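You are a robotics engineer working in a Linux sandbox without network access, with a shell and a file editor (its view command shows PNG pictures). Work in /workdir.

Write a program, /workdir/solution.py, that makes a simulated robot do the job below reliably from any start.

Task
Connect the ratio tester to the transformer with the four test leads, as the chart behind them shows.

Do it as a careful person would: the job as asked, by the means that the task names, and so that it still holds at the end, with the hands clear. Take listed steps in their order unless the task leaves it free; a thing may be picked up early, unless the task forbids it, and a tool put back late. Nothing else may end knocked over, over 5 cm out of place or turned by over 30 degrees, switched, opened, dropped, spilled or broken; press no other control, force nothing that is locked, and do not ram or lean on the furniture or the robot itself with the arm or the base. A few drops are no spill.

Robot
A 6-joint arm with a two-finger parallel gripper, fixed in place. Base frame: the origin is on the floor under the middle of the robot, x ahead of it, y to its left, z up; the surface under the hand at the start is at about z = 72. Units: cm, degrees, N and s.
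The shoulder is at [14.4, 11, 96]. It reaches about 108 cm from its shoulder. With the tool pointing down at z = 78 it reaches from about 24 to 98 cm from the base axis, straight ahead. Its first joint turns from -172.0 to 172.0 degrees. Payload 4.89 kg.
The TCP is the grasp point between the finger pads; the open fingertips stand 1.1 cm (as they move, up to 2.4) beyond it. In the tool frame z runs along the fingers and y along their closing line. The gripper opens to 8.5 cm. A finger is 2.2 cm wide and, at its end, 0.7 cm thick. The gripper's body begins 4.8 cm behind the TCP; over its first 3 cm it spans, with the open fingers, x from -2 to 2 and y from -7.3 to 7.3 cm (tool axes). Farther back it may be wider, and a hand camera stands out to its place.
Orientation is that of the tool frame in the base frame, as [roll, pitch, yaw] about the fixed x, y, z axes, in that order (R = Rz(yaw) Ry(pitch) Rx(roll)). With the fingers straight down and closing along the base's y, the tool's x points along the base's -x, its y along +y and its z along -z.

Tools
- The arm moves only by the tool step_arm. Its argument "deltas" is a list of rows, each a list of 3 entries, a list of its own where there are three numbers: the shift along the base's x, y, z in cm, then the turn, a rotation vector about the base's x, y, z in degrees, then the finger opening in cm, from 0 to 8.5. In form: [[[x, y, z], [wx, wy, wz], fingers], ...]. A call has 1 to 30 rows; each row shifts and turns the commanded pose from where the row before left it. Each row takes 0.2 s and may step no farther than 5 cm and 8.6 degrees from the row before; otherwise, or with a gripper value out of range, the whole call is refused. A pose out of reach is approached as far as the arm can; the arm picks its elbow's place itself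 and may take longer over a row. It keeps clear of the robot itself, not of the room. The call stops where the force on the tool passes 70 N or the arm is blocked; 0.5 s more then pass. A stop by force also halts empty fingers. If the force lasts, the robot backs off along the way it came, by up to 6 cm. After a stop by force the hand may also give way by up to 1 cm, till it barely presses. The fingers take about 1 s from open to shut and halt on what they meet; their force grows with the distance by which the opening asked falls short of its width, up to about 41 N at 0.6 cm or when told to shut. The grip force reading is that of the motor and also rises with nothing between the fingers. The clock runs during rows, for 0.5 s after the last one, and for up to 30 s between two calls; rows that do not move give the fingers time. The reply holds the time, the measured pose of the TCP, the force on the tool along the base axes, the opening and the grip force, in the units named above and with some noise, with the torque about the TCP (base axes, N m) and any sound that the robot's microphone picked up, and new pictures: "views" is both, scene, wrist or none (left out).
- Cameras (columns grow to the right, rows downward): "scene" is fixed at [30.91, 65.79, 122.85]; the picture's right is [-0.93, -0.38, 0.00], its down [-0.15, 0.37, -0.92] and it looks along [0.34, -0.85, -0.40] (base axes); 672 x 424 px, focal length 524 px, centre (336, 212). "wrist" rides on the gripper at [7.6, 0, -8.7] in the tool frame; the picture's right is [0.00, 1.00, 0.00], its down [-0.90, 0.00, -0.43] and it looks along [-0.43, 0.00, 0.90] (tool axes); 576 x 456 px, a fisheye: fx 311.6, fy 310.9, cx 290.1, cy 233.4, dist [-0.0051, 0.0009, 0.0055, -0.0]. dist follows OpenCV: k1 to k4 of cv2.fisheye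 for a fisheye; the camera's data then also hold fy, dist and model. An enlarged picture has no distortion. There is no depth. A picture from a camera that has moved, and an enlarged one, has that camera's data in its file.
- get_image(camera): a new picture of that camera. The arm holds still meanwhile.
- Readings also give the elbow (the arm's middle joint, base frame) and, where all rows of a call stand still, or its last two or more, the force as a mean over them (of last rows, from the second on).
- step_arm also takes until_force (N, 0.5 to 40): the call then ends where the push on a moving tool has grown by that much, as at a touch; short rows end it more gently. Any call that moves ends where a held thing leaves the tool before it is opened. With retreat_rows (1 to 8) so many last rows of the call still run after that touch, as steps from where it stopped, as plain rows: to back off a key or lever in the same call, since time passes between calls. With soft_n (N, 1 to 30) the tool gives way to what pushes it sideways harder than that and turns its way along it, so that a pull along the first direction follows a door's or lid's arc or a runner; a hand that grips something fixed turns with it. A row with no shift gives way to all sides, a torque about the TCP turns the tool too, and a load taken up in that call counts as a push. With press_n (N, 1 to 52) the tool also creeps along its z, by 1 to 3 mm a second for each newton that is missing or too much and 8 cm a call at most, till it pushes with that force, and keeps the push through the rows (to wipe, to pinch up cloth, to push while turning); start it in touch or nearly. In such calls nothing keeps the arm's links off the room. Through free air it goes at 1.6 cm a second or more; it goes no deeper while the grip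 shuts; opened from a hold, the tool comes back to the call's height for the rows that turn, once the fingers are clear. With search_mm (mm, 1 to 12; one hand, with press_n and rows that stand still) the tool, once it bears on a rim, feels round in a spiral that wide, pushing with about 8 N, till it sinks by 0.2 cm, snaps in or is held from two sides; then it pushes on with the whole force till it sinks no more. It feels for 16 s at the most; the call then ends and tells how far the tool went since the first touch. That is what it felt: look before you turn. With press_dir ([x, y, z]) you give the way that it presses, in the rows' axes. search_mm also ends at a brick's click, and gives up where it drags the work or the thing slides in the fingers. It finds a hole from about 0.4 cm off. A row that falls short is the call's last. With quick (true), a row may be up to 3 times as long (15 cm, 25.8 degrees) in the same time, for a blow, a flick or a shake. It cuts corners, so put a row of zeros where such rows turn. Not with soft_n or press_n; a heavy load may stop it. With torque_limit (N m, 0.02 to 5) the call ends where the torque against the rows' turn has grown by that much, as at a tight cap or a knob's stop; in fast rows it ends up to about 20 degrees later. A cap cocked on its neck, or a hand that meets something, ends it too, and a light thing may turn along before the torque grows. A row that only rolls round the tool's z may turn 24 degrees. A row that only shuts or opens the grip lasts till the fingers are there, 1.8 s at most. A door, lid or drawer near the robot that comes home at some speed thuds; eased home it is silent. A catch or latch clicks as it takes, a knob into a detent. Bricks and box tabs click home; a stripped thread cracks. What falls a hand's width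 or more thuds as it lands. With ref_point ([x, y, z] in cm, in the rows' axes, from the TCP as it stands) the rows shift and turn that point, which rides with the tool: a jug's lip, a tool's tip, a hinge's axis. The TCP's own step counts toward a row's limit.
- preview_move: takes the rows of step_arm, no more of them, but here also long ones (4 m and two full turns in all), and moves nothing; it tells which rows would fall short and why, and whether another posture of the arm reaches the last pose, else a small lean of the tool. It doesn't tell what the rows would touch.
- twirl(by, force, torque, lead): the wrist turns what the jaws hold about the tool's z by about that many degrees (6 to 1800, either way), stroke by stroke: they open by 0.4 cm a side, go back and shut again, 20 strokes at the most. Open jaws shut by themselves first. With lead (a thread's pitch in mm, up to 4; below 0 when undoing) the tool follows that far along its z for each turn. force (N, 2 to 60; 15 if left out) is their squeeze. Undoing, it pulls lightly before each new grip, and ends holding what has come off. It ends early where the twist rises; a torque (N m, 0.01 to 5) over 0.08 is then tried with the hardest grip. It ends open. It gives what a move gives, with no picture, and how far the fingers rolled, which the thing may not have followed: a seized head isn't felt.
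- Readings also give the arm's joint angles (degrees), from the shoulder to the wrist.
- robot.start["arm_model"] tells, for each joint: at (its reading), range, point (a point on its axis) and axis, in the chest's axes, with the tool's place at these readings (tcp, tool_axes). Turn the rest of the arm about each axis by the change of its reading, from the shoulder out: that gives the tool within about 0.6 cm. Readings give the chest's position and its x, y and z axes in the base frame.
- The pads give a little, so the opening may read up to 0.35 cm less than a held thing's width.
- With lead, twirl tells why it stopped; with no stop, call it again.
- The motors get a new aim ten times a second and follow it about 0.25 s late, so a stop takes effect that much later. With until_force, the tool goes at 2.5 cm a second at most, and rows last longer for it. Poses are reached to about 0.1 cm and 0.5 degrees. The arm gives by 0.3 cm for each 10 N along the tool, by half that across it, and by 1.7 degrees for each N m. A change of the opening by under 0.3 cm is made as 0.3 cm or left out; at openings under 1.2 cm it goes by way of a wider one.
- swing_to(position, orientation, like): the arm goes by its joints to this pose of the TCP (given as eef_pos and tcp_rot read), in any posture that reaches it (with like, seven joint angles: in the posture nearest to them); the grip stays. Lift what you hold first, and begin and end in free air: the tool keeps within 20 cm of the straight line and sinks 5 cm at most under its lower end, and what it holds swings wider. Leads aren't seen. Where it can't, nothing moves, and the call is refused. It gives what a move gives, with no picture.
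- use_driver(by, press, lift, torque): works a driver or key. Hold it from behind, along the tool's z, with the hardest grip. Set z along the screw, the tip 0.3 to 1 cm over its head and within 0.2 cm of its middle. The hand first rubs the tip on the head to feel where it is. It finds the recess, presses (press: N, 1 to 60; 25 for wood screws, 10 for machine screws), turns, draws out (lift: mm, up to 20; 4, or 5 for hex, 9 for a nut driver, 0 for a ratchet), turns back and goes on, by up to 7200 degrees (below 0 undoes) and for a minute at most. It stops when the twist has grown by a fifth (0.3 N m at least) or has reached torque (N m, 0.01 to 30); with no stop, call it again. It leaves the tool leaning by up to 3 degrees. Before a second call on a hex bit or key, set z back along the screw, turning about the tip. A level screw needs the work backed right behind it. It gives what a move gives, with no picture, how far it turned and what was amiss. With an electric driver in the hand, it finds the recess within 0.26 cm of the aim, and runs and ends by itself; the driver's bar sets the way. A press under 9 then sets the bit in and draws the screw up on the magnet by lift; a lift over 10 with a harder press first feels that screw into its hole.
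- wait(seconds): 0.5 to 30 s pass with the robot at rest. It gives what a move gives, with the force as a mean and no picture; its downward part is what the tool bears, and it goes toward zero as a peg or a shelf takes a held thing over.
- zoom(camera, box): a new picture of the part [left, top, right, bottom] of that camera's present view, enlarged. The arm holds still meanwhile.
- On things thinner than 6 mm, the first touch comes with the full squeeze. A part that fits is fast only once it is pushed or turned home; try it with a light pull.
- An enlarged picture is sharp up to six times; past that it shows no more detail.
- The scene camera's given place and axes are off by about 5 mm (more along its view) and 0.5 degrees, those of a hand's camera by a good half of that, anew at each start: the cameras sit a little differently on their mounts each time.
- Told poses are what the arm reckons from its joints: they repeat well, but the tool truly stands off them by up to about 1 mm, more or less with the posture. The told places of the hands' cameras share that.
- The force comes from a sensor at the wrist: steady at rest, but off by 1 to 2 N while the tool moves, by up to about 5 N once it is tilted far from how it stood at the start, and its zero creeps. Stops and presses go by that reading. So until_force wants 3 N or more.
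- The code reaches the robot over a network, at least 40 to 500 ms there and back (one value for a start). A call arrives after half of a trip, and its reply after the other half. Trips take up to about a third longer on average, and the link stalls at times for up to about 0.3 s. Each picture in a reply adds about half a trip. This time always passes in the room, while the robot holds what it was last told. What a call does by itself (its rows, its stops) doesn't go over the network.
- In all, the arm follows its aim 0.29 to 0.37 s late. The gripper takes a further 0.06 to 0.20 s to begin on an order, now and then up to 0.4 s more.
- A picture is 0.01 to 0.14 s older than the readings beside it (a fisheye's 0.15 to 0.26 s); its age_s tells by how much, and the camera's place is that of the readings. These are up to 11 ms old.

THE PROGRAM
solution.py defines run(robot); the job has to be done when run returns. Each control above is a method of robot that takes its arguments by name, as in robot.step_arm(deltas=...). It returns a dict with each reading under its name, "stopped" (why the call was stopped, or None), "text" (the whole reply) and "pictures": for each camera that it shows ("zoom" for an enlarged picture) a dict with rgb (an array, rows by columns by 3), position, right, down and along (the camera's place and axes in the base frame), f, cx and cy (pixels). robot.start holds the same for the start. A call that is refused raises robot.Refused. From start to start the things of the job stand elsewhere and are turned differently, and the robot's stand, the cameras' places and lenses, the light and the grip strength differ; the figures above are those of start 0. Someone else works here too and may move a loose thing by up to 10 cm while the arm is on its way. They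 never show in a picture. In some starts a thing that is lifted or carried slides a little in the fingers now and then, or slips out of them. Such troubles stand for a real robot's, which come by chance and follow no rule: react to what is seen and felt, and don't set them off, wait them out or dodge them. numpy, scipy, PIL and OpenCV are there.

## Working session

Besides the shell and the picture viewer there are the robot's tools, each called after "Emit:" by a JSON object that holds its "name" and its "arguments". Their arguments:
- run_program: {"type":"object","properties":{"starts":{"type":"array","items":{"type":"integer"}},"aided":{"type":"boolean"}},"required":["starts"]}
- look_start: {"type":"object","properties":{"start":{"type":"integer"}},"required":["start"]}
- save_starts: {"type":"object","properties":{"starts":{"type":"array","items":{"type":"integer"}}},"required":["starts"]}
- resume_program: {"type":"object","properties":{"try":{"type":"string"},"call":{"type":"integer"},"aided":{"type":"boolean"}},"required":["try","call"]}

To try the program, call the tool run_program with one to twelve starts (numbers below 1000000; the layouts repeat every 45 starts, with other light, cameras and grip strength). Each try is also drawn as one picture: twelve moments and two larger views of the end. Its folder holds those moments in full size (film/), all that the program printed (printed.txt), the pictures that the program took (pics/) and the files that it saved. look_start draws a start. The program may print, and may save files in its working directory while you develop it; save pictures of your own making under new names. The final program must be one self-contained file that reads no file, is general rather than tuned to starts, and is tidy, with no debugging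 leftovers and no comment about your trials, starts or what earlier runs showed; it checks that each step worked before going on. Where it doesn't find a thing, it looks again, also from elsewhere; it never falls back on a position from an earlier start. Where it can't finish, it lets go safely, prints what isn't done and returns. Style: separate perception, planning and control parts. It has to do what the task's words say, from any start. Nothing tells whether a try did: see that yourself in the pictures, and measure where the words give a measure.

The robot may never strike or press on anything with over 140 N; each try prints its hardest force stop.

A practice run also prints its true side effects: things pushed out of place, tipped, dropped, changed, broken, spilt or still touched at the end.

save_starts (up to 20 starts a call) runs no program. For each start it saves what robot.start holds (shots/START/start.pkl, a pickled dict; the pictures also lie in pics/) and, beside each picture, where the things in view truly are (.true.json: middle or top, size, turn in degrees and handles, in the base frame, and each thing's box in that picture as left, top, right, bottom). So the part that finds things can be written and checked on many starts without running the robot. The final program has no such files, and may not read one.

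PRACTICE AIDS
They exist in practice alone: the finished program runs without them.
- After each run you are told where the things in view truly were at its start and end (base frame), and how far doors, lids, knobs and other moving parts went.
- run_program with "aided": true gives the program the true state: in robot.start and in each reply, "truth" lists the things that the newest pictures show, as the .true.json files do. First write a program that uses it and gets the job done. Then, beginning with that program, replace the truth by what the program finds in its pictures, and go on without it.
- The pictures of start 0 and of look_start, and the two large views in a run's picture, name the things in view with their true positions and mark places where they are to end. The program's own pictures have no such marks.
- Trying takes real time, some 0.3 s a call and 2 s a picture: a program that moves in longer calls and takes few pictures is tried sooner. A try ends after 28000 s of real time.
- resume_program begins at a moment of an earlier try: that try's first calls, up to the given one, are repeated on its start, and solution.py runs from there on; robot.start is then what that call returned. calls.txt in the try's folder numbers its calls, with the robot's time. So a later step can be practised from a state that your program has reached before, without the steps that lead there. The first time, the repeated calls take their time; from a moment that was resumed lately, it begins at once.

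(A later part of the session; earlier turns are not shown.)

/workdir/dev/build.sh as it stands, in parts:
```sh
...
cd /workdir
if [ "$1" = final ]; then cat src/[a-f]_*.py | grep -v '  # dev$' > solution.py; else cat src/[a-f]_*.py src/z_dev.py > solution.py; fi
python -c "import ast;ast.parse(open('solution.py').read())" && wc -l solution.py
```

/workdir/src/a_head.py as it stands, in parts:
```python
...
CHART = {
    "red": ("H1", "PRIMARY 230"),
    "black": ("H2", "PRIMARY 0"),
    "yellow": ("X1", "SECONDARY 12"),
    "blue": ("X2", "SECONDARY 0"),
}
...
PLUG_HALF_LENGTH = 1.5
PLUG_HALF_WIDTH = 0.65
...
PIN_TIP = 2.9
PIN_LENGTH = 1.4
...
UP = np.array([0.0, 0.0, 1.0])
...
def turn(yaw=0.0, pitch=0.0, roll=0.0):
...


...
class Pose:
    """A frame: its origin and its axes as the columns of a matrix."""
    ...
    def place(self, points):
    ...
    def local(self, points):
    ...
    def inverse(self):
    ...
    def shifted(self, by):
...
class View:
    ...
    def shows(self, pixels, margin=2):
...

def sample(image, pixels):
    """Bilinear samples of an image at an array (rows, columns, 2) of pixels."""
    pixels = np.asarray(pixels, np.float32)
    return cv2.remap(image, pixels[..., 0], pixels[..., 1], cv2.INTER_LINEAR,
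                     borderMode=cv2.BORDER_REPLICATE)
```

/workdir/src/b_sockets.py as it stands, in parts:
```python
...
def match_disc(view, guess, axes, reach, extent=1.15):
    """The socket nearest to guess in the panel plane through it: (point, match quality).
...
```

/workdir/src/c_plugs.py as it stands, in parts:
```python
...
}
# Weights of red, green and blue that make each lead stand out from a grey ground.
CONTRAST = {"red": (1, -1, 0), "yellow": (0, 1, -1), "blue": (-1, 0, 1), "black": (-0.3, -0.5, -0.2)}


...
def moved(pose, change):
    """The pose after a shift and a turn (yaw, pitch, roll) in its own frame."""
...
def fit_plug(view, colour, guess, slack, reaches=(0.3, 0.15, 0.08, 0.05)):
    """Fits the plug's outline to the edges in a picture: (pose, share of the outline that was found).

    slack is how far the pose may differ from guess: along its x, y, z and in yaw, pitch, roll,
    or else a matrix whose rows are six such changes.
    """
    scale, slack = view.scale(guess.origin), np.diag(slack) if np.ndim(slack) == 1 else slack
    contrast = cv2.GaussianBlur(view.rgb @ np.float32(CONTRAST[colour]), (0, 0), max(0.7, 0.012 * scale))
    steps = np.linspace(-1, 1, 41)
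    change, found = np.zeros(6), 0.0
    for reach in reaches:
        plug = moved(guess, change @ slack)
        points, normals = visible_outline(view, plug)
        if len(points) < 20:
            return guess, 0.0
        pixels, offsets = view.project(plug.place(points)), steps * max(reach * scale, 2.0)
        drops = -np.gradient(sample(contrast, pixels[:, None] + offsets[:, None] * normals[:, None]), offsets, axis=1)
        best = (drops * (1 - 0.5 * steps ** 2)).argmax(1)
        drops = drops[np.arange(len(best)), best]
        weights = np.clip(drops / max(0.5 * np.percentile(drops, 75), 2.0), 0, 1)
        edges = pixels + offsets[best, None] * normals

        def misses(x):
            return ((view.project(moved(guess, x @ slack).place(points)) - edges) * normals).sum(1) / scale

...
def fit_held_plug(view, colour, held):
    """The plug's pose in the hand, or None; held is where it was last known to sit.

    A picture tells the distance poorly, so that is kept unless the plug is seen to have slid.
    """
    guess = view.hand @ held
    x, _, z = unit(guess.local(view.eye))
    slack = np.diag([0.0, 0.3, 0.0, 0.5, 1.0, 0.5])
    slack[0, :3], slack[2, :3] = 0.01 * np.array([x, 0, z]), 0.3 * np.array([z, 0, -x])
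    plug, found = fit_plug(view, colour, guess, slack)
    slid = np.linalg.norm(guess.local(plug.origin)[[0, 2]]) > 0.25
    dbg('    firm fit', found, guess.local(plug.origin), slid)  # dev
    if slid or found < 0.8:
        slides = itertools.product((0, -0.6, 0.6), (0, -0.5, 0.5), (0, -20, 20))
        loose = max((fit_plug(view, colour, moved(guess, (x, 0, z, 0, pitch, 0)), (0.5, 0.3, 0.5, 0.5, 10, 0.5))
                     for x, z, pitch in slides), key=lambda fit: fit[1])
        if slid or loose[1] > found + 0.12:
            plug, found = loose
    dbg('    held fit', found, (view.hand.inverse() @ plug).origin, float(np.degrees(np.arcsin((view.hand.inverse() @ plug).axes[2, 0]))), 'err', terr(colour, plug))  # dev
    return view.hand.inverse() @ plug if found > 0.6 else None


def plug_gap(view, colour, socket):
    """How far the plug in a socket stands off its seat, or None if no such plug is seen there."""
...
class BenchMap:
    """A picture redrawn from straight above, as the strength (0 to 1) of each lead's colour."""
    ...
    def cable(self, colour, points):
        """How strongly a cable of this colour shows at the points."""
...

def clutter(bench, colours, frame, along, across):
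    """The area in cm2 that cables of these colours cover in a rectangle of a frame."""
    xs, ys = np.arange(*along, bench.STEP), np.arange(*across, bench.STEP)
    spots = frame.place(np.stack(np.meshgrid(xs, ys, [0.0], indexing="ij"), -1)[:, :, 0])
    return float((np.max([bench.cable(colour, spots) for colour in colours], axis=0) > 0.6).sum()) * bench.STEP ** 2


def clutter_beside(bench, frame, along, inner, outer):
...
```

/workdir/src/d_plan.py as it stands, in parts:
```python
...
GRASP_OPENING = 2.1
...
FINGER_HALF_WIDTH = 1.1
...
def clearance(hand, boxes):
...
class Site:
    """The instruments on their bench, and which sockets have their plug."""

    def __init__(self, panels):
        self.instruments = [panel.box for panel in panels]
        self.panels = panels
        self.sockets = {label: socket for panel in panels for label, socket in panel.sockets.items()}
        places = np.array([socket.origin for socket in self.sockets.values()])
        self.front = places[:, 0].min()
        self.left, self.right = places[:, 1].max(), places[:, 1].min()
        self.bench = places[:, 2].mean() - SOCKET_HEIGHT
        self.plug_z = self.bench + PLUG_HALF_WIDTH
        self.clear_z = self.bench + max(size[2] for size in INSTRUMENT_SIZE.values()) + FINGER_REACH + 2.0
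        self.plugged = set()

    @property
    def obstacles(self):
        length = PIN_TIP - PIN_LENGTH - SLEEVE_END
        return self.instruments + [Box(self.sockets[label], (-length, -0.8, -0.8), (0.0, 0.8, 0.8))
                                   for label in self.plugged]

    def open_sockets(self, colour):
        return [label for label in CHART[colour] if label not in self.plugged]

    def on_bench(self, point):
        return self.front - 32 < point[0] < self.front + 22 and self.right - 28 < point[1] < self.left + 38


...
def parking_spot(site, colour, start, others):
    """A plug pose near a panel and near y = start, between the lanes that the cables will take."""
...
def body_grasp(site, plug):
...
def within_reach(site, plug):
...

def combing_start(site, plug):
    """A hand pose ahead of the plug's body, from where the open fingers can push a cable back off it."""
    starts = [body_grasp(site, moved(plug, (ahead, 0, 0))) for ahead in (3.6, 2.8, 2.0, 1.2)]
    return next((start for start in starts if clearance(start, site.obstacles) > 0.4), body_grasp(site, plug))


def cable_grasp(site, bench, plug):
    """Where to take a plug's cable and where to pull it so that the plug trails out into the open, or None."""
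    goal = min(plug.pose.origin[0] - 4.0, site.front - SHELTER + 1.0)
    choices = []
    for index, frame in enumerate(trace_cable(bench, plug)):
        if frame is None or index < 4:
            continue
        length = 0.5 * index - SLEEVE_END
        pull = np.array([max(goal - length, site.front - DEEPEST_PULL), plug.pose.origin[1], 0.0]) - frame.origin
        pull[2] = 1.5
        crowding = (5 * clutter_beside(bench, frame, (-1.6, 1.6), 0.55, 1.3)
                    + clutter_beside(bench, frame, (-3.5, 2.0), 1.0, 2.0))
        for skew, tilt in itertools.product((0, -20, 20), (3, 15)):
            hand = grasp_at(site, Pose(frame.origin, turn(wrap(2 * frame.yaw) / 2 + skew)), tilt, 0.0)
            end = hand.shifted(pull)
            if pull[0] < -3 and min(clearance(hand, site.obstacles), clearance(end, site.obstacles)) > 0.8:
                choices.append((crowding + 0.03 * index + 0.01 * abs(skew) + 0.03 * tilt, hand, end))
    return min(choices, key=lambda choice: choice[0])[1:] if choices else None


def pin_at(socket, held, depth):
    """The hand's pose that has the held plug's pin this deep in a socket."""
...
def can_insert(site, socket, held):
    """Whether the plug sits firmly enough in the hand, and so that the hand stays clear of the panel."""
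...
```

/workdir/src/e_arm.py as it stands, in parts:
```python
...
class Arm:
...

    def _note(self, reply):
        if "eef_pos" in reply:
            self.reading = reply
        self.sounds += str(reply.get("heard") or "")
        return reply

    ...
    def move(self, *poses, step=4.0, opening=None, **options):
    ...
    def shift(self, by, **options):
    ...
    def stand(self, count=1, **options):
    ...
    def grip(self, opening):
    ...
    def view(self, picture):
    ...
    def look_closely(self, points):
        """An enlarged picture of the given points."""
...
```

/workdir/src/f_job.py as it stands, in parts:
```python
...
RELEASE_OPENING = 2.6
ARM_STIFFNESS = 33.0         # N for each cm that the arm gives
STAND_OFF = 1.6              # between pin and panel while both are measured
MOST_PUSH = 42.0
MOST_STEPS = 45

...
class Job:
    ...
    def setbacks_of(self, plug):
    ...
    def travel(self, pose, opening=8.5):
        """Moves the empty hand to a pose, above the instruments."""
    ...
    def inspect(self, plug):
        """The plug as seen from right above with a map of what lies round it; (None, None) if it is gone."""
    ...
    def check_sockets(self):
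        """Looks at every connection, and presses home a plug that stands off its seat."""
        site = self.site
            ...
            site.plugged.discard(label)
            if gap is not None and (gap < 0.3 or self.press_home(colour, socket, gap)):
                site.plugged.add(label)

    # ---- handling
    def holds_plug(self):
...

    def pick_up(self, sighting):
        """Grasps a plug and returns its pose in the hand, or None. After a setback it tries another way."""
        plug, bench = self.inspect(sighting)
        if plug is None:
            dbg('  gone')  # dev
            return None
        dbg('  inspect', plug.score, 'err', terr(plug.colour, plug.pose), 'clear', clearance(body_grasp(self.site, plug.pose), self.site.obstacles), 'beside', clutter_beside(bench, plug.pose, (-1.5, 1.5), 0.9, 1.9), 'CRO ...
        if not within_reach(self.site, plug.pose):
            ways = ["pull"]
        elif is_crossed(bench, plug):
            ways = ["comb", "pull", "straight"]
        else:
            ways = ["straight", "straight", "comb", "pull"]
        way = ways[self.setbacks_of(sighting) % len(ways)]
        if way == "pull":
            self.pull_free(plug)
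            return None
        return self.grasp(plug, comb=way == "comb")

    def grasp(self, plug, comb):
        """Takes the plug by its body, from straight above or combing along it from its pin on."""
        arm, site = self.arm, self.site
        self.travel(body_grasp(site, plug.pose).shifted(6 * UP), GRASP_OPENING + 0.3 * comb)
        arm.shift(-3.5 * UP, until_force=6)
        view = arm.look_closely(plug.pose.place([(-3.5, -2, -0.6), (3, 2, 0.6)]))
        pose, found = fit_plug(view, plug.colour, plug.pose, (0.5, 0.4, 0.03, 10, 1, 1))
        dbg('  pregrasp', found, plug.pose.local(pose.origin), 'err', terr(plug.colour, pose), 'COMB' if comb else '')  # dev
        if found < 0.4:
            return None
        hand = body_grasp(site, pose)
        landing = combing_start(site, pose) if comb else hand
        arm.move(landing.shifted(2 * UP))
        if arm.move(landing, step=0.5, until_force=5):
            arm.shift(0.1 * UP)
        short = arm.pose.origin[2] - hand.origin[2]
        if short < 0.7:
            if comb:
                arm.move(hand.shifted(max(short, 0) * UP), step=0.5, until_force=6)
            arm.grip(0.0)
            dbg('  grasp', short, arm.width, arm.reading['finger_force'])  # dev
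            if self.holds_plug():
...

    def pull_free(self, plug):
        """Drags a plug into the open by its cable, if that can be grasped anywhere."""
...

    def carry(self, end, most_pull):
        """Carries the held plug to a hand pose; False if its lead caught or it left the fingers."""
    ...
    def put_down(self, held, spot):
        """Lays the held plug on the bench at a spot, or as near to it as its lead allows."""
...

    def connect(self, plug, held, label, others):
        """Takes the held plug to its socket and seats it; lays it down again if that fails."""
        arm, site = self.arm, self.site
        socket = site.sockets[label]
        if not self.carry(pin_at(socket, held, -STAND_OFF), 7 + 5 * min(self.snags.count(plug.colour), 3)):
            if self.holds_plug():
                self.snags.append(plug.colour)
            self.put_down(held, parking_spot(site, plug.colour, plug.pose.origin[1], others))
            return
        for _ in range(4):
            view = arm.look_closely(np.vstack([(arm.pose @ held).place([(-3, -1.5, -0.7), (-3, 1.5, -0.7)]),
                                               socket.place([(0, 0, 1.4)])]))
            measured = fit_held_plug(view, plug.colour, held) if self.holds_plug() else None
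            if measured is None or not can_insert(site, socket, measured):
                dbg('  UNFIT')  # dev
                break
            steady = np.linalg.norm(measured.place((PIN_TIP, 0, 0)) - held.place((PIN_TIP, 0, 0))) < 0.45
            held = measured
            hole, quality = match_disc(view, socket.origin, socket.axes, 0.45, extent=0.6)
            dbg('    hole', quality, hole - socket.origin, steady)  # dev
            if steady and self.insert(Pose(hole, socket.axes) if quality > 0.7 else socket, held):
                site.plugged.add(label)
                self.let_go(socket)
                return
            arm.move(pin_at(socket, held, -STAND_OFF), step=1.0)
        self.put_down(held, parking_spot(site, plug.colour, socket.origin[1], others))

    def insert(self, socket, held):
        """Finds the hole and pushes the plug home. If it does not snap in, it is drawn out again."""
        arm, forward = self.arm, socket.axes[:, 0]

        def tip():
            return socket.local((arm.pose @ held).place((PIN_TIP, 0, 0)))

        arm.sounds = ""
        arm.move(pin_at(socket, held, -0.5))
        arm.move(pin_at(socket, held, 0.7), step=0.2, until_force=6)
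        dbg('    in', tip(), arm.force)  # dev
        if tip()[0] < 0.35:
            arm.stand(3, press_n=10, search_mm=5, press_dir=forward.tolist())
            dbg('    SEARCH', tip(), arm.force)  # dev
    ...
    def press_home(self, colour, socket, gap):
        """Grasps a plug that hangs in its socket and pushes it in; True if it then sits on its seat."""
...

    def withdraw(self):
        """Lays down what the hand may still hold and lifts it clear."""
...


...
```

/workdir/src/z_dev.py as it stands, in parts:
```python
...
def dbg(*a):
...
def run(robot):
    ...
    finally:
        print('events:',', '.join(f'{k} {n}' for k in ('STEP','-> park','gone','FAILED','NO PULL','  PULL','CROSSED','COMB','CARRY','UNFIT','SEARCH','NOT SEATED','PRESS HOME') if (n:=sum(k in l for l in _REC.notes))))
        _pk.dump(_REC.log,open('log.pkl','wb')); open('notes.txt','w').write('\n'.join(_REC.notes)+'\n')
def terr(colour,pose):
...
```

View /workdir/dev/out/a.png

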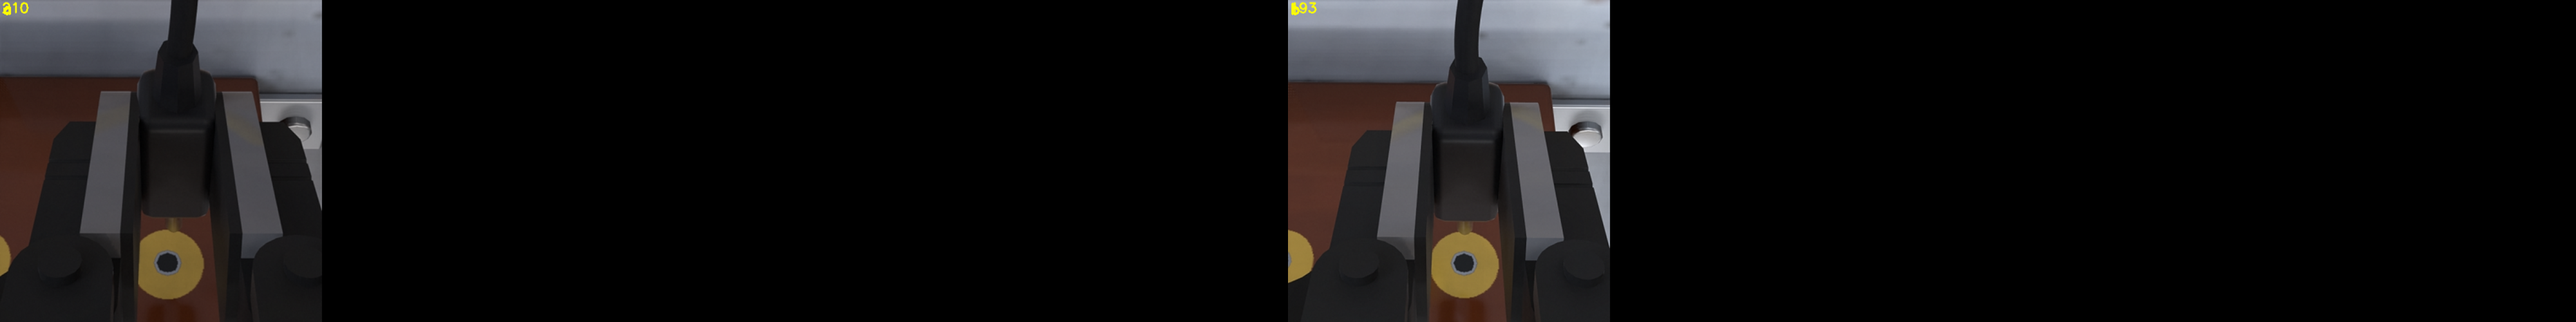

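```bash
cd /workdir && python - <<'E'
def sub(f,a,b):
    s=open(f).read(); assert s.count(a)==1,(f,a,s.count(a)); open(f,'w').write(s.replace(a,b))
f='src/c_plugs.py'
sub(f,'''# Weights of red, green and blue that make each lead stand out from a grey ground.
CONTRAST = {"red": (1, -1, 0), "yellow": (0, 1, -1), "blue": (-1, 0, 1), "black": (-0.3, -0.5, -0.2)}
''','''

def contrast(rgb, colour):
    """A grey picture in which leads of this colour are bright."""
    if colour == "black":
        return -80 * np.log(rgb.max(-1) + 20)
    return rgb @ np.float32({"red": (1, -1, 0), "yellow": (0, 1, -1), "blue": (-1, 0, 1)}[colour])
''')
sub(f,'''    contrast = cv2.GaussianBlur(view.rgb @ np.float32(CONTRAST[colour]), (0, 0), max(0.7, 0.012 * scale))''','''    image = cv2.GaussianBlur(contrast(view.rgb, colour), (0, 0), max(0.7, 0.012 * scale))''')
sub(f,'sample(contrast, pixels','sample(image, pixels')
sub(f,'''    plug, found = fit_plug(view, colour, guess, slack)
    slid''','''    plug, found = max(fit_plug(view, colour, guess, slack), fit_plug(view, colour, guess, slack, (0.15, 0.12, 0.08, 0.05)),
                      key=lambda fit: fit[1])
    slid''')
E
python dev/t_held.py 'runs/015_start2*' 'runs/016_start57' 'runs/017_start2*' 'runs/017_start8' 'runs/017_start17' runs/016_start76 runs/016_start25; python dev/t_find.py | tail -8
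```

```text
015_start23 black firm 1.0 [0.01 0.09 0.02] -> 1.0 [-0.2   0.05  2.27] 20.3 tip [ 1.42 -0.04 -0.09] | old [ 1.58 -0.01 -0.1 ]
015_start23 black firm 1.0 [-0.    0.07 -0.01] -> 1.0 [-0.11  0.01  2.34] 20.3 tip [ 1.49 -0.05 -0.08] | old [ 1.49 -0.04 -0.1 ]
015_start29 black firm 1.0 [ 0.04 -0.08  0.05] -> 1.0 [-0.19 -0.08  2.26] 20.0 tip [1.44 0.   0.  ] | old [ 1.56 -0.01 -0.05]
015_start29 black firm 1.0 [ 0.01 -0.07  0.01] -> 1.0 [-0.21 -0.08  2.33] 20.6 tip [ 1.51 -0.02 -0.11] | old [ 1.8  -0.01 -0.22]
016_start25 black firm 1.0 [ 0.03 -0.02  0.04] -> 1.0 [-0.16 -0.02  2.36] 20.4 tip [ 1.58  0.02 -0.06] | old [ 1.63  0.01 -0.12]
016_start25 black firm 1.0 [ 0.03 -0.02  0.04] -> 1.0 [-0.15 -0.02  2.53] 20.1 tip [ 1.55 -0.02 -0.05] | old [ 1.63 -0.   -0.1 ]
016_start57 black firm 1.0 [0.  0.2 0. ] -> 1.0 [-0.09  0.12  2.38] 20.3 tip [ 1.54  0.04 -0.05] | old [ 1.57 -0.01 -0.08]
016_start57 black firm 1.0 [-0.    0.17 -0.  ] -> 1.0 [-0.21  0.18  2.34] 20.3 tip [ 1.59  0.05 -0.17] | old [ 1.86  0.02 -0.24]
016_start76 black firm 1.0 [-0.01  0.04 -0.01] -> 1.0 [-0.18  0.1   2.34] 20.4 tip [ 1.53  0.08 -0.08] | old [ 1.52  0.01 -0.05]
016_start76 black firm 1.0 [0.01 0.09 0.02] -> 1.0 [-0.15  0.11  2.31] 20.1 tip [ 1.48  0.07 -0.04] | old [ 1.55  0.02 -0.07]
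017_start17 black firm 1.0 [-0.01 -0.03 -0.01] -> 1.0 [-0.12  0.02  2.38] 20.3 tip [ 1.47  0.01 -0.07] | old [ 1.56 -0.02 -0.09]
017_start17 yellow firm 1.0 [-0.01  0.09 -0.02] -> 1.0 [-0.19  0.07  2.35] 19.7 tip [ 1.8  -0.   -0.09] | old [ 1.79 -0.02 -0.08]
017_start17 black firm 1.0 [0.02 0.02 0.03] -> 1.0 [-0.08  0.02  2.33] 20.6 tip [ 1.47  0.01 -0.08] | old [ 1.58 -0.   -0.11]
017_start2 black firm 1.0 [ 0.   -0.13  0.  ] -> 1.0 [-0.11 -0.04  2.25] 20.0 tip [ 1.45  0.01 -0.07] | old [ 1.52 -0.01 -0.08]
017_start2 black firm 1.0 [ 0.01 -0.04  0.01] -> 1.0 [-0.23 -0.08  2.28] 20.3 tip [ 1.45 -0.02 -0.05] | old [ 1.57 -0.01 -0.09]
017_start20 black firm 1.0 [-0.02 -0.15 -0.03] -> 1.0 [-0.15 -0.2   2.34] 19.8 tip [ 1.54  0.01 -0.14] | old [ 1.74 -0.03 -0.24]
017_start20 black firm 1.0 [ 0.01 -0.16  0.02] -> 1.0 [-0.17 -0.19  2.31] 20.4 tip [ 1.52 -0.04 -0.14] | old [ 1.82 -0.04 -0.26]
017_start8 black firm 1.0 [0.01 0.03 0.01] -> 1.0 [-0.15  0.06  2.36] 20.5 tip [ 1.49  0.01 -0.09] | old [ 1.57 -0.03 -0.09]
017_start8 black firm 1.0 [0.02 0.1  0.03] -> 1.0 [-0.19  0.08  2.33] 20.4 tip [ 1.45  0.05 -0.08] | old [ 1.55  0.02 -0.15]Traceback (most recent call last):
  File "/workdir/dev/t_find.py", line 16, in <module>
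    cell=b.cells(t.place([[2,1,0],[2,-1,0],[-3,1,0],[-3,-1,0]])).astype(int)
         ^^^^^^^
AttributeError: 'BenchMap' object has no attribute 'cells'
```

```bash
cd /workdir && cat dev/t_find.py && python - <<'E'
def sub(f,a,b):
    s=open(f).read(); assert s.count(a)==1,(f,a,s.count(a)); open(f,'w').write(s.replace(a,b))
f='src/c_plugs.py'
s=open(f).read()
i=s.index('def clutter(')
s=s[:i]+'''def stray_cables(bench, colour, frame, own_half_width):
    """Points, in a frame on a lead, where cables show; the lead itself, along that frame's x, is left out."""
    line = np.arange(-7.0, 7.0, bench.STEP)
    spots = np.stack(np.meshgrid(line, line, [0.0], indexing="ij"), -1).reshape(-1, 3)
    x, y = spots[:, 0], np.abs(spots[:, 1])
    own = (y < own_half_width) & (x < PLUG_HALF_LENGTH + 0.4)
    pin = (y < 0.4) & (x > PLUG_HALF_LENGTH) & (x < PIN_TIP + 0.3)
    hidden = {other: own & (other == colour) | pin & (other == "black") for other in CHART}
    return spots[np.any([(bench.cable(other, frame.place(spots)) > 0.6) & ~hidden[other] for other in CHART], axis=0)]


def area_within(spots, along, across):
    """The area in cm2 of those of a map's points that lie in a rectangle."""
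    inside = (spots[:, :2] > (along[0], across[0])) & (spots[:, :2] < (along[1], across[1]))
    return inside.all(1).sum() * BenchMap.STEP ** 2
'''
open(f,'w').write(s)

f='src/d_plan.py'
s=open(f).read()
i=s.index('def combing_start('); j=s.index('def cable_grasp(')
s=s[:i]+'''def is_covered(strays):
    """Whether a stray cable would get between the fingers or stay on the pin."""
    return area_within(strays, (-PLUG_HALF_LENGTH, PIN_TIP), (-1.15, 1.15)) > 0.1


def combing_path(site, plug, strays):
    """Hand poses that come down on a free spot and go from there to the plug, pushing stray cables off it."""
    choices = [(np.inf, [body_grasp(site, plug)])]
    for ahead, aside in itertools.product((4.5, 3.2, 2.0, 0.0), (0.0, -2.8, 2.8)):
        lift = UP * (0.0 if ahead > PIN_TIP + FINGER_HALF_WIDTH or aside == 0 else 2 * PLUG_HALF_WIDTH)
        first, second, last = (body_grasp(site, moved(plug, (x, y, 0))) for x, y in ((ahead, aside), (ahead, 0), (0, 0)))
        path = [first.shifted(lift), second.shifted(lift), second, last]
        if min(clearance(hand, site.obstacles) for hand in path) > 0.4:
            caught = area_within(strays, (ahead - 1.5, ahead + 1.3), (aside - 1.6, aside + 1.6))
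            choices.append((caught - 0.05 * ahead + 0.02 * abs(aside), path))
    return min(choices, key=lambda choice: choice[0])[1]


'''+s[j:]
s=s.replace('''        crowding = (5 * clutter_beside(bench, frame, (-1.6, 1.6), 0.55, 1.3)
                    + clutter_beside(bench, frame, (-3.5, 2.0), 1.0, 2.0))
''','''        strays = stray_cables(bench, plug.colour, frame, 0.6)
        crowding = 5 * area_within(strays, (-1.6, 1.6), (-1.6, 1.6)) + area_within(strays, (-3.5, 1.6), (-2.2, 2.2))
''')
open(f,'w').write(s)

f='src/f_job.py'
s=open(f).read()
i=s.index('    def pick_up('); j=s.index('    def pull_free(')
s=s[:i]+'''    def pick_up(self, sighting):
        """Grasps a plug and returns its pose in the hand, or None. After a setback it tries another way."""
        plug, bench = self.inspect(sighting)
        if plug is None:
            dbg('  gone')  # dev
            return None
        strays = stray_cables(bench, plug.colour, plug.pose, PLUG_HALF_WIDTH + 0.3)
        dbg('  inspect', plug.score, 'err', terr(plug.colour, plug.pose), 'clear', clearance(body_grasp(self.site, plug.pose), self.site.obstacles), 'cover', area_within(strays, (-1.5, 2.9), (-1.15, 1.15)), 'COVERED' if is_covered(strays) else '')  # dev
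        if not within_reach(self.site, plug.pose):
            ways = ["pull"]
        elif is_covered(strays):
            ways = ["comb", "comb", "pull", "straight"]
        else:
            ways = ["straight", "straight", "comb", "pull"]
        way = ways[self.setbacks_of(sighting) % len(ways)]
        if way == "pull":
            self.pull_free(plug)
            return None
        if way == "comb":
            self.comb(combing_path(self.site, plug.pose, strays))
        else:
            self.travel(body_grasp(self.site, plug.pose).shifted(6 * UP), GRASP_OPENING)
            self.arm.shift(-3.5 * UP, until_force=6)
        return self.grasp(plug)

    def lower(self, hand):
        """Lowers the hand to a pose just over the bench; returns how far short of it a touch stopped it."""
        if self.arm.move(hand, step=0.5, until_force=5):
            self.arm.shift(0.1 * UP)
        return self.arm.pose.origin[2] - hand.origin[2]

    def comb(self, path):
        self.travel(path[0].shifted(6 * UP), RELEASE_OPENING)
        self.arm.move(path[0].shifted(2 * UP), until_force=6)
        short = self.lower(path[0])
        dbg('  COMB', path[-1].local(path[0].origin), short)  # dev
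        if short < 0.7:
            self.arm.move(*(hand.shifted(max(short, 0) * UP) for hand in path), step=0.5, until_force=6)

    def grasp(self, plug):
        """Takes the plug that lies under or between the open fingers."""
        arm = self.arm
        view = arm.look_closely(plug.pose.place([(-3.5, -2, -0.6), (3, 2, 0.6)]))
        pose, found = fit_plug(view, plug.colour, plug.pose, (0.5, 0.4, 0.03, 10, 1, 1))
        dbg('  pregrasp', found, plug.pose.local(pose.origin), 'err', terr(plug.colour, pose))  # dev
        if found < 0.4:
            return None
        hand = body_grasp(self.site, pose)
        arm.move(hand.shifted(np.clip(arm.pose.origin[2] - hand.origin[2], 0, 2) * UP), until_force=6)
        short = self.lower(hand)
        if short < 0.55:
            arm.grip(0.0)
            dbg('  grasp', short, arm.width, arm.reading['finger_force'])  # dev
            if self.holds_plug():
                return arm.pose.inverse() @ Pose(pose.origin, turn(pose.yaw))
            arm.grip(RELEASE_OPENING)
        dbg('  grasp FAILED', short)  # dev
        return None

'''+s[j:]

i=s.index('    def connect('); j=s.index('    def withdraw(')
s=s[:i]+'''    def connect(self, plug, held, label, others):
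        """Takes the held plug to its socket and seats it; lays it down again if that fails."""
        arm, site = self.arm, self.site
        socket = site.sockets[label]
        if not self.carry(pin_at(socket, held, -STAND_OFF), 7 + 5 * min(self.snags.count(plug.colour), 3)):
            if self.holds_plug():
                self.snags.append(plug.colour)
            self.put_down(held, parking_spot(site, plug.colour, plug.pose.origin[1], others))
            return
        for _ in range(4):
            view = arm.look_closely(np.vstack([(arm.pose @ held).place([(-3, -1.5, -0.7), (-3, 1.5, -0.7)]),
                                               socket.place([(0, 0, 1.4)])]))
            measured = fit_held_plug(view, plug.colour, held) if self.holds_plug() else None
            if measured is None or not can_insert(site, socket, measured):
                dbg('  UNFIT')  # dev
                break
            steady = np.linalg.norm(measured.place((PIN_TIP, 0, 0)) - held.place((PIN_TIP, 0, 0))) < 0.45
            held = measured
            hole, quality = match_disc(view, socket.origin, socket.axes, 0.45, extent=0.6)
            dbg('    hole', quality, hole - socket.origin, steady)  # dev
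            if steady and self.insert(Pose(hole, socket.axes) if quality > 0.7 else socket, held):
                gap = self.release(plug.colour, socket)
                if gap is None or gap < MOST_GAP:
                    site.plugged.add(label)
                    self.back_off(socket)
                else:
                    self.reseat(plug.colour, label, gap)
                return
            arm.move(pin_at(socket, held, -STAND_OFF), step=1.0)
        self.put_down(held, parking_spot(site, plug.colour, socket.origin[1], others))

    def insert(self, socket, held):
        """Finds the hole and pushes the plug home. If it does not snap in, it is drawn out again."""
        arm, forward = self.arm, socket.axes[:, 0]

        def tip():
            return socket.local((arm.pose @ held).place((PIN_TIP, 0, 0)))

        arm.sounds = ""
        arm.move(pin_at(socket, held, -0.5))
        arm.move(pin_at(socket, held, 0.7), step=0.2, until_force=6)
        dbg('    in', tip(), arm.force)  # dev
        if tip()[0] < IN_THE_HOLE:
            arm.stand(3, press_n=10, search_mm=5, press_dir=forward.tolist())
            dbg('    SEARCH', tip(), arm.force)  # dev
            arm.move(pin_at(moved(socket, tip() * (0, 1, 1)), held, tip()[0]))
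        if tip()[0] >= IN_THE_HOLE:
            self.push(forward, PIN_LENGTH - tip()[0])
        if arm.heard_snap:
            dbg('    seated', tip())  # dev
            return True
        dbg('    NOT SEATED', tip(), arm.sounds)  # dev
        arm.shift(-(tip()[0] + 1.0) * forward, step=0.5)
        return False

    def push(self, forward, distance):
        """Pushes the held plug on till it has snapped in and bears on its seat, then eases off."""
        arm, start, friction = self.arm, self.arm.pose.origin, 12.0
        for _ in range(14):
            snapped = arm.heard_snap
            arm.shift(0.25 * forward)
            push = -arm.force @ forward
            if not snapped:
                friction = max(friction, push)
            if (push > min(friction + 6, MOST_PUSH) or not self.holds_plug()
                    or (arm.pose.origin - start) @ forward > distance + 0.7):
                break
        dbg('    push', _ + 1, arm.force, arm.sounds)  # dev
        arm.shift(-max(push - 2, 0) / ARM_STIFFNESS * forward)

    def release(self, colour, socket):
        """Opens the fingers round a plug in its socket; returns how far it stands off its seat, if that shows."""
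        self.arm.grip(RELEASE_OPENING)
        return plug_gap(self.arm.look_closely(socket.place([(-5, -2, -0.7), (0, 2, 1.2)])), colour, socket)

    def back_off(self, socket):
        self.arm.shift(socket.axes @ (-1.0, 0.0, 3.0))

    def reseat(self, colour, label, gap):
        """Presses home a plug that stands off its seat. If it won't go home, it is drawn out and laid down."""
        arm, site = self.arm, self.site
        socket = site.sockets[label]
        plug = moved(socket, (PIN_LENGTH - PIN_TIP - gap, 0, 0))
        hand = body_grasp(site, plug).shifted((plug.origin[2] - site.plug_z) * UP)
        self.travel(hand.shifted(socket.axes @ (-1.0, 0.0, 4.0)), RELEASE_OPENING)
        arm.move(hand, until_force=6)
        arm.grip(0.0)
        arm.sounds = ""
        if self.holds_plug():
            self.push(socket.axes[:, 0], gap)
        gap = self.release(colour, socket)
        dbg('  RESEAT', gap, arm.sounds)  # dev
        if gap is not None and gap >= MOST_GAP:
            arm.move(hand, until_force=6)
            arm.grip(0.0)
            if self.holds_plug():
                arm.shift(-(PIN_LENGTH + 2.0) * socket.axes[:, 0], step=0.3)
                dbg('  DRAWN OUT', arm.width, arm.force, arm.sounds)  # dev
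                self.put_down(hand.inverse() @ plug, parking_spot(site, colour, socket.origin[1], []))
                return
            arm.grip(RELEASE_OPENING)
        else:
            site.plugged.add(label)
        self.back_off(socket)

'''+s[j:]
s=s.replace('''            if gap is not None and (gap < 0.3 or self.press_home(colour, socket, gap)):
                site.plugged.add(label)
''','''            if gap is not None and gap < MOST_GAP:
                site.plugged.add(label)
            elif gap is not None:
                self.reseat(colour, label, gap)
''')
s=s.replace('''MOST_PUSH = 42.0
''','''IN_THE_HOLE = 0.35           # a pin that gets this far past the panel has not met the socket's rim
MOST_GAP = 0.16              # between a seated plug and the panel
MOST_PUSH = 48.0
''')
open(f,'w').write(s)
sub('src/e_arm.py','''    def _note(self, reply):''','''    @property
    def heard_snap(self):
        """Whether a plug has snapped in, and not popped out again, since the sounds were cleared."""
        return self.sounds.rfind("snap") > self.sounds.rfind("pop")

    def _note(self, reply):''')
sub('src/z_dev.py',"'CROSSED','COMB','CARRY','UNFIT','SEARCH','NOT SEATED','PRESS HOME'","'COVERED','COMB','CARRY','UNFIT','SEARCH','NOT SEATED','RESEAT','DRAWN OUT'")
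E
dev/build.sh
```

```text
from devlib import *
import time
rel=pickle.load(open('dev/rel.pkl','rb'))
T=[];F=[];ims=[];t0=time.time()
def panels(h): return [Panel('tester',Pose(h+[0,-7.5,0],np.eye(3)),{}),Panel('transformer',Pose(h+[0,-39.5,0],np.eye(3)),{})]
for s in range(50):
    if s%45 not in rel: continue
    d=pickle.load(open(f'shots/{s}/start.pkl','rb')); h,L=rel[s%45]
    v=View(d['pictures']['wrist']); v=View(v.picture,gains=colour_gains(v),hand=pose_of(d),opening=d['width'])
    b=BenchMap(v,Pose(np.array([h[0]-7,v.eye[1],72.65]),np.eye(3)),(22,32),[p.box for p in panels(h)])
    tp=truth_plugs(L); im=bgr(v); bad=False
    for c in CHART:
        P=find_plugs(v,b,c); used=set()
        for cc,t in tp:
            if cc!=c: continue
            cell=b.cells(t.place([[2,1,0],[2,-1,0],[-3,1,0],[-3,-1,0]])).astype(int)
            vis=(cell>=0).all() and (cell[:,::-1]<b.visible.shape).all() and b.visible[cell[:,1],cell[:,0]].all()
            m=[p for p in P if np.linalg.norm(p.pose.origin-t.origin)<2]
            for p in m: used.add(id(p))
            if vis:
                T.append((m[0].score if m else 0,s,c,wrap(m[0].pose.yaw-t.yaw) if m else 0,len(m)))
                if not m or m[0].score<0.65 or abs(T[-1][3])>15: bad=True; draw_outline(im,v,t,(255,0,255))
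        for p in P:
            if id(p) not in used:
                F.append((p.score,s,c,p.pose.origin-h))
                if p.score>0.5: bad=True; draw_outline(im,v,p.pose,(0,255,255))
    if bad: cv2.putText(im,str(s),(3,16),0,.6,(0,255,255),2); ims.append(im[:380])
print(time.time()-t0,len(T)); 
for t in sorted(T)[:10]: print('true',t)
print('yaw',[t for t in T if abs(t[3])>8])
for f in sorted(F,key=lambda f:-f[0])[:10]: print('false',f)
print({c:np.percentile([t[0] for t in T if t[2]==c],[5,50]) for c in CHART})
if ims: cv2.imwrite('dev/out/a.png',tile(ims[:9],3))
1355 solution.py
```

```bash
cd /workdir && ls && wc -l src/* && cat dev/build.sh && cat src/a_head.py src/b_sockets.py
```

```text
base0.py
dev
pics
runs
shots
solution.py
src
start0
  181 src/a_head.py
  156 src/b_sockets.py
  283 src/c_plugs.py
  218 src/d_plan.py
   86 src/e_arm.py
  401 src/f_job.py
   30 src/z_dev.py
 1355 total
#!/bin/sh
cd /workdir
if [ "$1" = final ]; then cat src/[a-f]_*.py | grep -v '  # dev$' > solution.py; else cat src/[a-f]_*.py src/z_dev.py > solution.py; fi
python -c "import ast;ast.parse(open('solution.py').read())" && wc -l solution.py
"""Connect the ratio tester to the transformer with the four test leads.

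Units are cm, degrees and N, in the robot's base frame unless said otherwise.
The file has four parts: geometry, perception, planning and control.
"""
import functools
import itertools
from dataclasses import dataclass

import cv2
import numpy as np
from scipy.optimize import least_squares
from scipy.spatial.transform import Rotation

# The chart: lead colour -> (tester terminal, transformer terminal).
CHART = {
    "red": ("H1", "PRIMARY 230"),
    "black": ("H2", "PRIMARY 0"),
    "yellow": ("X1", "SECONDARY 12"),
    "blue": ("X2", "SECONDARY 0"),
}
# The terminals of each instrument, from left to right as one faces it.
TERMINALS = {
    "tester": ("H1", "H2", "X1", "X2"),
    "transformer": ("PRIMARY 0", "PRIMARY 115", "PRIMARY 230",
                    "SECONDARY 0", "SECONDARY 12", "SECONDARY 24"),
}

# Depth, width and height of each instrument.
INSTRUMENT_SIZE = {"tester": (18.0, 24.0, 13.7), "transformer": (18.0, 28.2, 10.5)}

BENCH_Z = 72.0
SOCKET_HEIGHT = 5.5          # over the bench; a first guess, triangulated afterwards
DISC_RADIUS = 0.83           # the brass-coloured disc round a socket

# A plug's frame: origin in the middle of its body, x toward the pin, z up.
PLUG_HALF_LENGTH = 1.5
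PLUG_HALF_WIDTH = 0.65
SLEEVE_END = -2.5
PIN_TIP = 2.9
PIN_LENGTH = 1.4
CABLE_RADIUS = 0.2

CAMERA_IN_HAND = np.array([7.7, 0.0, -8.7])
CAMERA_LEAN = 25.4           # between the camera's axis and the fingers

UP = np.array([0.0, 0.0, 1.0])


# ======================================================================
# Geometry
# ======================================================================

def unit(v):
    v = np.asarray(v, float)
    return v / (np.linalg.norm(v, axis=-1, keepdims=True) + 1e-12)


def turn(yaw=0.0, pitch=0.0, roll=0.0):
    return Rotation.from_euler("xyz", [roll, pitch, yaw], degrees=True).as_matrix()


def wrap(angle):
    return (angle + 180.0) % 360.0 - 180.0


def hand_axes(yaw, tilt):
    """Fingers pointing down and leaning by tilt toward yaw; the camera trails behind."""
    return turn(yaw, -tilt) @ np.diag([-1.0, 1.0, -1.0])


@dataclass
class Pose:
    """A frame: its origin and its axes as the columns of a matrix."""
    origin: np.ndarray
    axes: np.ndarray

    def place(self, points):
        return np.asarray(points, float) @ self.axes.T + self.origin

    def local(self, points):
        return (np.asarray(points, float) - self.origin) @ self.axes

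    def __matmul__(self, other):
        return Pose(self.place(other.origin), self.axes @ other.axes)

    def inverse(self):
        return Pose(-self.origin @ self.axes, self.axes.T)

    def shifted(self, by):
        return Pose(self.origin + by, self.axes)

    @property
    def yaw(self):
        return float(np.degrees(np.arctan2(self.axes[1, 0], self.axes[0, 0])))


@dataclass
class Box:
    """A solid block between the corners low and high of a frame."""
    frame: Pose
    low: tuple
    high: tuple

    def distance(self, points):
        q = self.frame.local(points)
        return np.linalg.norm(np.maximum(np.maximum(self.low - q, q - self.high), 0.0), axis=-1)

    def hides(self, points, eye):
        start = self.frame.local(eye)
        way = self.frame.local(points) - start + 1e-9
        first, second = (self.low - start) / way, (self.high - start) / way
        enters, leaves = np.minimum(first, second).max(-1), np.maximum(first, second).min(-1)
        return (enters < leaves) & (enters < 1.0) & (leaves > 0.0)


class View:
    """A picture with its camera model.

    mount is how the camera sits off its told pose (a shift and a rotation vector
    in its own axes), gains take out its colour cast; hand and opening are the
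    TCP's pose and the fingers' opening at the time.
    """

    def __init__(self, picture, mount=(0.0,) * 6, gains=(1.0,) * 3, hand=None, opening=8.5):
        self.picture, self.hand, self.opening = picture, hand, opening
        self.rgb = (np.asarray(picture["rgb"])[..., :3] * np.asarray(gains)).astype(np.float32)
        u, _, vt = np.linalg.svd([picture["right"], picture["down"], picture["along"]])
        self.axes = Rotation.from_rotvec(mount[3:]).as_matrix() @ u @ vt
        self.eye = np.asarray(picture["position"], float) + np.asarray(mount[:3]) @ u @ vt
        self.focal = np.array([picture["f"], picture.get("fy", picture["f"])])
        self.centre = np.array([picture["cx"], picture["cy"]]) - 0.5
        self.fisheye = picture["dist"] if picture.get("model") == "fisheye" else None

    def _stretch(self, angle):
        return 1.0 + sum(k * angle ** (2 * i + 2) for i, k in enumerate(self.fisheye))

    def project(self, points):
        q = (np.asarray(points, float) - self.eye) @ self.axes.T
        if self.fisheye is None:
            flat = q[..., :2] / np.maximum(q[..., 2:], 1e-3)
        else:
            radius = np.linalg.norm(q[..., :2], axis=-1, keepdims=True) + 1e-9
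            angle = np.minimum(np.arctan2(radius, q[..., 2:]), 1.5)
            flat = q[..., :2] / radius * angle * self._stretch(angle)
        return flat * self.focal + self.centre

    def rays(self, pixels):
        flat = (np.asarray(pixels, float) - self.centre) / self.focal
        if self.fisheye is None:
            q = np.concatenate([flat, np.ones_like(flat[..., :1])], -1)
        else:
            bent = np.linalg.norm(flat, axis=-1, keepdims=True) + 1e-9
            angle = bent
            for _ in range(5):
                angle = bent / self._stretch(angle)
            q = np.concatenate([flat / bent * np.sin(angle), np.cos(angle)], -1)
        return unit(q) @ self.axes

    def scale(self, point):
        """Pixels for each cm at a point."""
        return self.focal[0] / np.linalg.norm(point - self.eye)

    def on_plane(self, pixels, point, normal):
        rays = self.rays(pixels)
        return self.eye + rays * ((point - self.eye) @ normal / (rays @ normal))[..., None]

    def shows(self, pixels, margin=2):
        height, width = self.rgb.shape[:2]
        inside = ((pixels >= margin) & (pixels <= (width - 1 - margin, height - 1 - margin))).all(-1)
        if self.fisheye is not None:
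            inside &= np.linalg.norm((pixels - self.centre) / self.focal, axis=-1) < 1.0
        return inside


def sample(image, pixels):
    """Bilinear samples of an image at an array (rows, columns, 2) of pixels."""
    pixels = np.asarray(pixels, np.float32)
    return cv2.remap(image, pixels[..., 0], pixels[..., 1], cv2.INTER_LINEAR,
                     borderMode=cv2.BORDER_REPLICATE)


# ======================================================================
# Perception: camera and instruments
# ======================================================================

@dataclass
class Panel:
    """An instrument's front. Its frame lies amid its sockets, x pointing into it."""
    name: str
    frame: Pose
    sockets: dict

    @property
    def box(self):
        depth, width, height = INSTRUMENT_SIZE[self.name]
        return Box(self.frame, (0.0, -width / 2, -SOCKET_HEIGHT), (depth, width / 2, height - SOCKET_HEIGHT))


def colour_gains(view):
    """Channel gains that make the bench, the main pale surface in view, neutral."""
    pixels = view.rgb[: view.rgb.shape[0] * 3 // 5].reshape(-1, 3)
    high, low = pixels.max(1), pixels.min(1)
    pale = pixels[(low > 0.6 * high) & (low > 70) & (high < 245)]
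    if len(pale) < 500:
        return np.ones(3)
    tone = np.median(pale, axis=0)
    return tone.mean() / tone


def match_disc(view, guess, axes, reach, extent=1.15):
    """The socket nearest to guess in the panel plane through it: (point, match quality).

    Only the part of the disc within extent of the hole is compared.
    """
    step = 0.03 if view.fisheye is None else 0.06

    def grid(half):
        line = np.arange(-round(half / step), round(half / step) + 1) * step
        return np.meshgrid(line, line)

    across, up = grid(extent + reach)
    pixels = view.project(guess + across[..., None] * axes[:, 1] + up[..., None] * axes[:, 2])
    if not view.shows(pixels).all():
        return guess, 0.0
    patch = sample(view.rgb, pixels) @ np.float32([0.4, 0.6, 0.0])
    radius = np.hypot(*grid(extent))
    model = np.interp(radius, [0.2, 0.28, DISC_RADIUS - 0.04, DISC_RADIUS + 0.04], [0.0, 1.0, 1.0, 0.25])
    blur = 0.8 * np.linalg.norm(guess - view.eye) / view.focal[0] / step
    model = cv2.GaussianBlur(model.astype(np.float32), (0, 0), max(blur, 0.5))
    quality = np.nan_to_num(cv2.matchTemplate(patch, model, cv2.TM_CCOEFF_NORMED,
                                              mask=(radius <= extent).astype(np.float32)))
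    row, column = np.unravel_index(quality.argmax(), quality.shape)
    if min(row, column) == 0 or max(row, column) == len(quality) - 1:
        return guess, 0.0

    def peak(index, before, at, after):
        return (index + 0.5 * (after - before) / (2 * at - before - after + 1e-9)
                - len(quality) // 2) * step

    offset = (peak(column, *quality[row, column - 1:column + 2]) * axes[:, 1]
              + peak(row, *quality[row - 1:row + 2, column]) * axes[:, 2])
    return guess + offset, float(quality[row, column])


def find_discs(view):
    """Sockets in a picture as (instrument, point), taking their height as known."""
    yellow = view.rgb @ np.float32([0.3, 0.7, -1.0])
    spots = cv2.GaussianBlur(yellow, (0, 0), 3.0) - cv2.GaussianBlur(yellow, (0, 0), 10.0)
    rows, columns = np.nonzero((spots == cv2.dilate(spots, np.ones((9, 9)))) & (spots > 8))
    angles = np.linspace(0, 2 * np.pi, 24, endpoint=False)
    circle = np.c_[np.zeros(24), np.cos(angles), np.sin(angles)]
    discs = []
    for pixel in np.c_[columns, rows]:
        if view.rays(pixel)[2] > -0.15 or view.rays(pixel)[0] < 0.2:
            continue
        guess = view.on_plane(pixel, UP * (BENCH_Z + SOCKET_HEIGHT), UP)
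        point, quality = match_disc(view, guess, np.eye(3), 0.7)
        if quality < 0.7:
            continue
        disc, around = sample(view.rgb, view.project([point + 0.55 * circle, point + 1.4 * circle]))
        red, green, blue = np.median(disc, axis=0)
        if min(red, green) < 1.25 * blue or green < 0.7 * red:
            continue
        red, green, blue = around.T
        if np.mean(blue > 1.1 * red) > 0.6:
            name = "tester"
        elif np.mean((red > 1.25 * blue) & (red > 1.25 * green)) > 0.6:
            name = "transformer"
        else:
            continue
        point = view.on_plane(view.project(point), UP * (BENCH_Z + SOCKET_HEIGHT), UP)
        if all(np.linalg.norm(point - other) > 1.5 for _, other in discs):
            discs.append((name, point))
    return discs


def rough_sockets(views):
    """For each instrument, the sockets seen in any of the pictures, from left to right."""
    groups = {name: [] for name in TERMINALS}
    for view in views:
        for name, point in find_discs(view):
            group = next((g for g in groups[name] if np.linalg.norm(g[0] - point) < 2.2), None)
            if group is None:
                groups[name].append([point])
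            else:
                group.append(point)
    return {name: sorted((np.mean(g, axis=0) for g in found), key=lambda p: -p[1])
            for name, found in groups.items()}


def triangulate_sockets(views, rough):
    """Solves for the sockets' places and the hand camera's mount together.

    Returns the mount's correction and, for each instrument, the sockets that several views agree on.
    """
    guesses = [(name, point) for name, points in rough.items() for point in points]
    sightings = []
    for view, (index, (_, guess)) in itertools.product(views, enumerate(guesses)):
        if np.linalg.norm(guess - view.eye) < 36:
            point, quality = match_disc(view, guess, np.eye(3), 0.9)
            if quality > 0.8:
                sightings.append((index, view.eye, view.axes, unit(point - view.eye) @ view.axes.T))
    if len(sightings) < 20:
        return np.zeros(6), {name: [] for name in rough}
    which, eyes, axes, rays = (np.array(column) for column in zip(*sightings))
    start = np.array([point for _, point in guesses])

    def misses(x):
        seen = np.einsum("nij,nj->ni", axes, x[6:].reshape(-1, 3)[which] - eyes) - x[:3]
        seen = Rotation.from_rotvec(x[3:6]).apply(seen)
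        return seen - rays * np.linalg.norm(seen, axis=1, keepdims=True)

    def residuals(x):
        return np.r_[misses(x).ravel(), 0.02 * x[:3], x[3:6], 1e-3 * (x[6:] - start.ravel())]

    solution = least_squares(residuals, np.r_[np.zeros(6), start.ravel()], loss="cauchy", f_scale=0.05).x
    agreeing = np.bincount(which, np.linalg.norm(misses(solution), axis=1) < 0.08, len(guesses))
    sockets = {name: [] for name in rough}
    for (name, _), point, count in zip(guesses, solution[6:].reshape(-1, 3), agreeing):
        if (count >= 3 and abs(point[2] - BENCH_Z - SOCKET_HEIGHT) < 0.8
                and all(np.linalg.norm(point - other) > 1.5 for other in sockets[name])):
            sockets[name].append(point)
    return solution[:6], sockets


def make_panel(name, points):
    """The instrument's panel, or None unless the points are its full, straight row of sockets."""
    if len(points) != len(TERMINALS[name]):
        return None
    points = np.array(sorted(points, key=lambda p: -p[1]))
    slope = np.polyfit(points[:, 1], points[:, 0], 1)[0]
    frame = Pose(points.mean(0), turn(-np.degrees(np.arctan(slope))))
    if np.abs(frame.local(points)[:, [0, 2]]).max() > 0.3:
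        return None
    return Panel(name, frame, {label: Pose(point, frame.axes) for label, point in zip(TERMINALS[name], points)})
```

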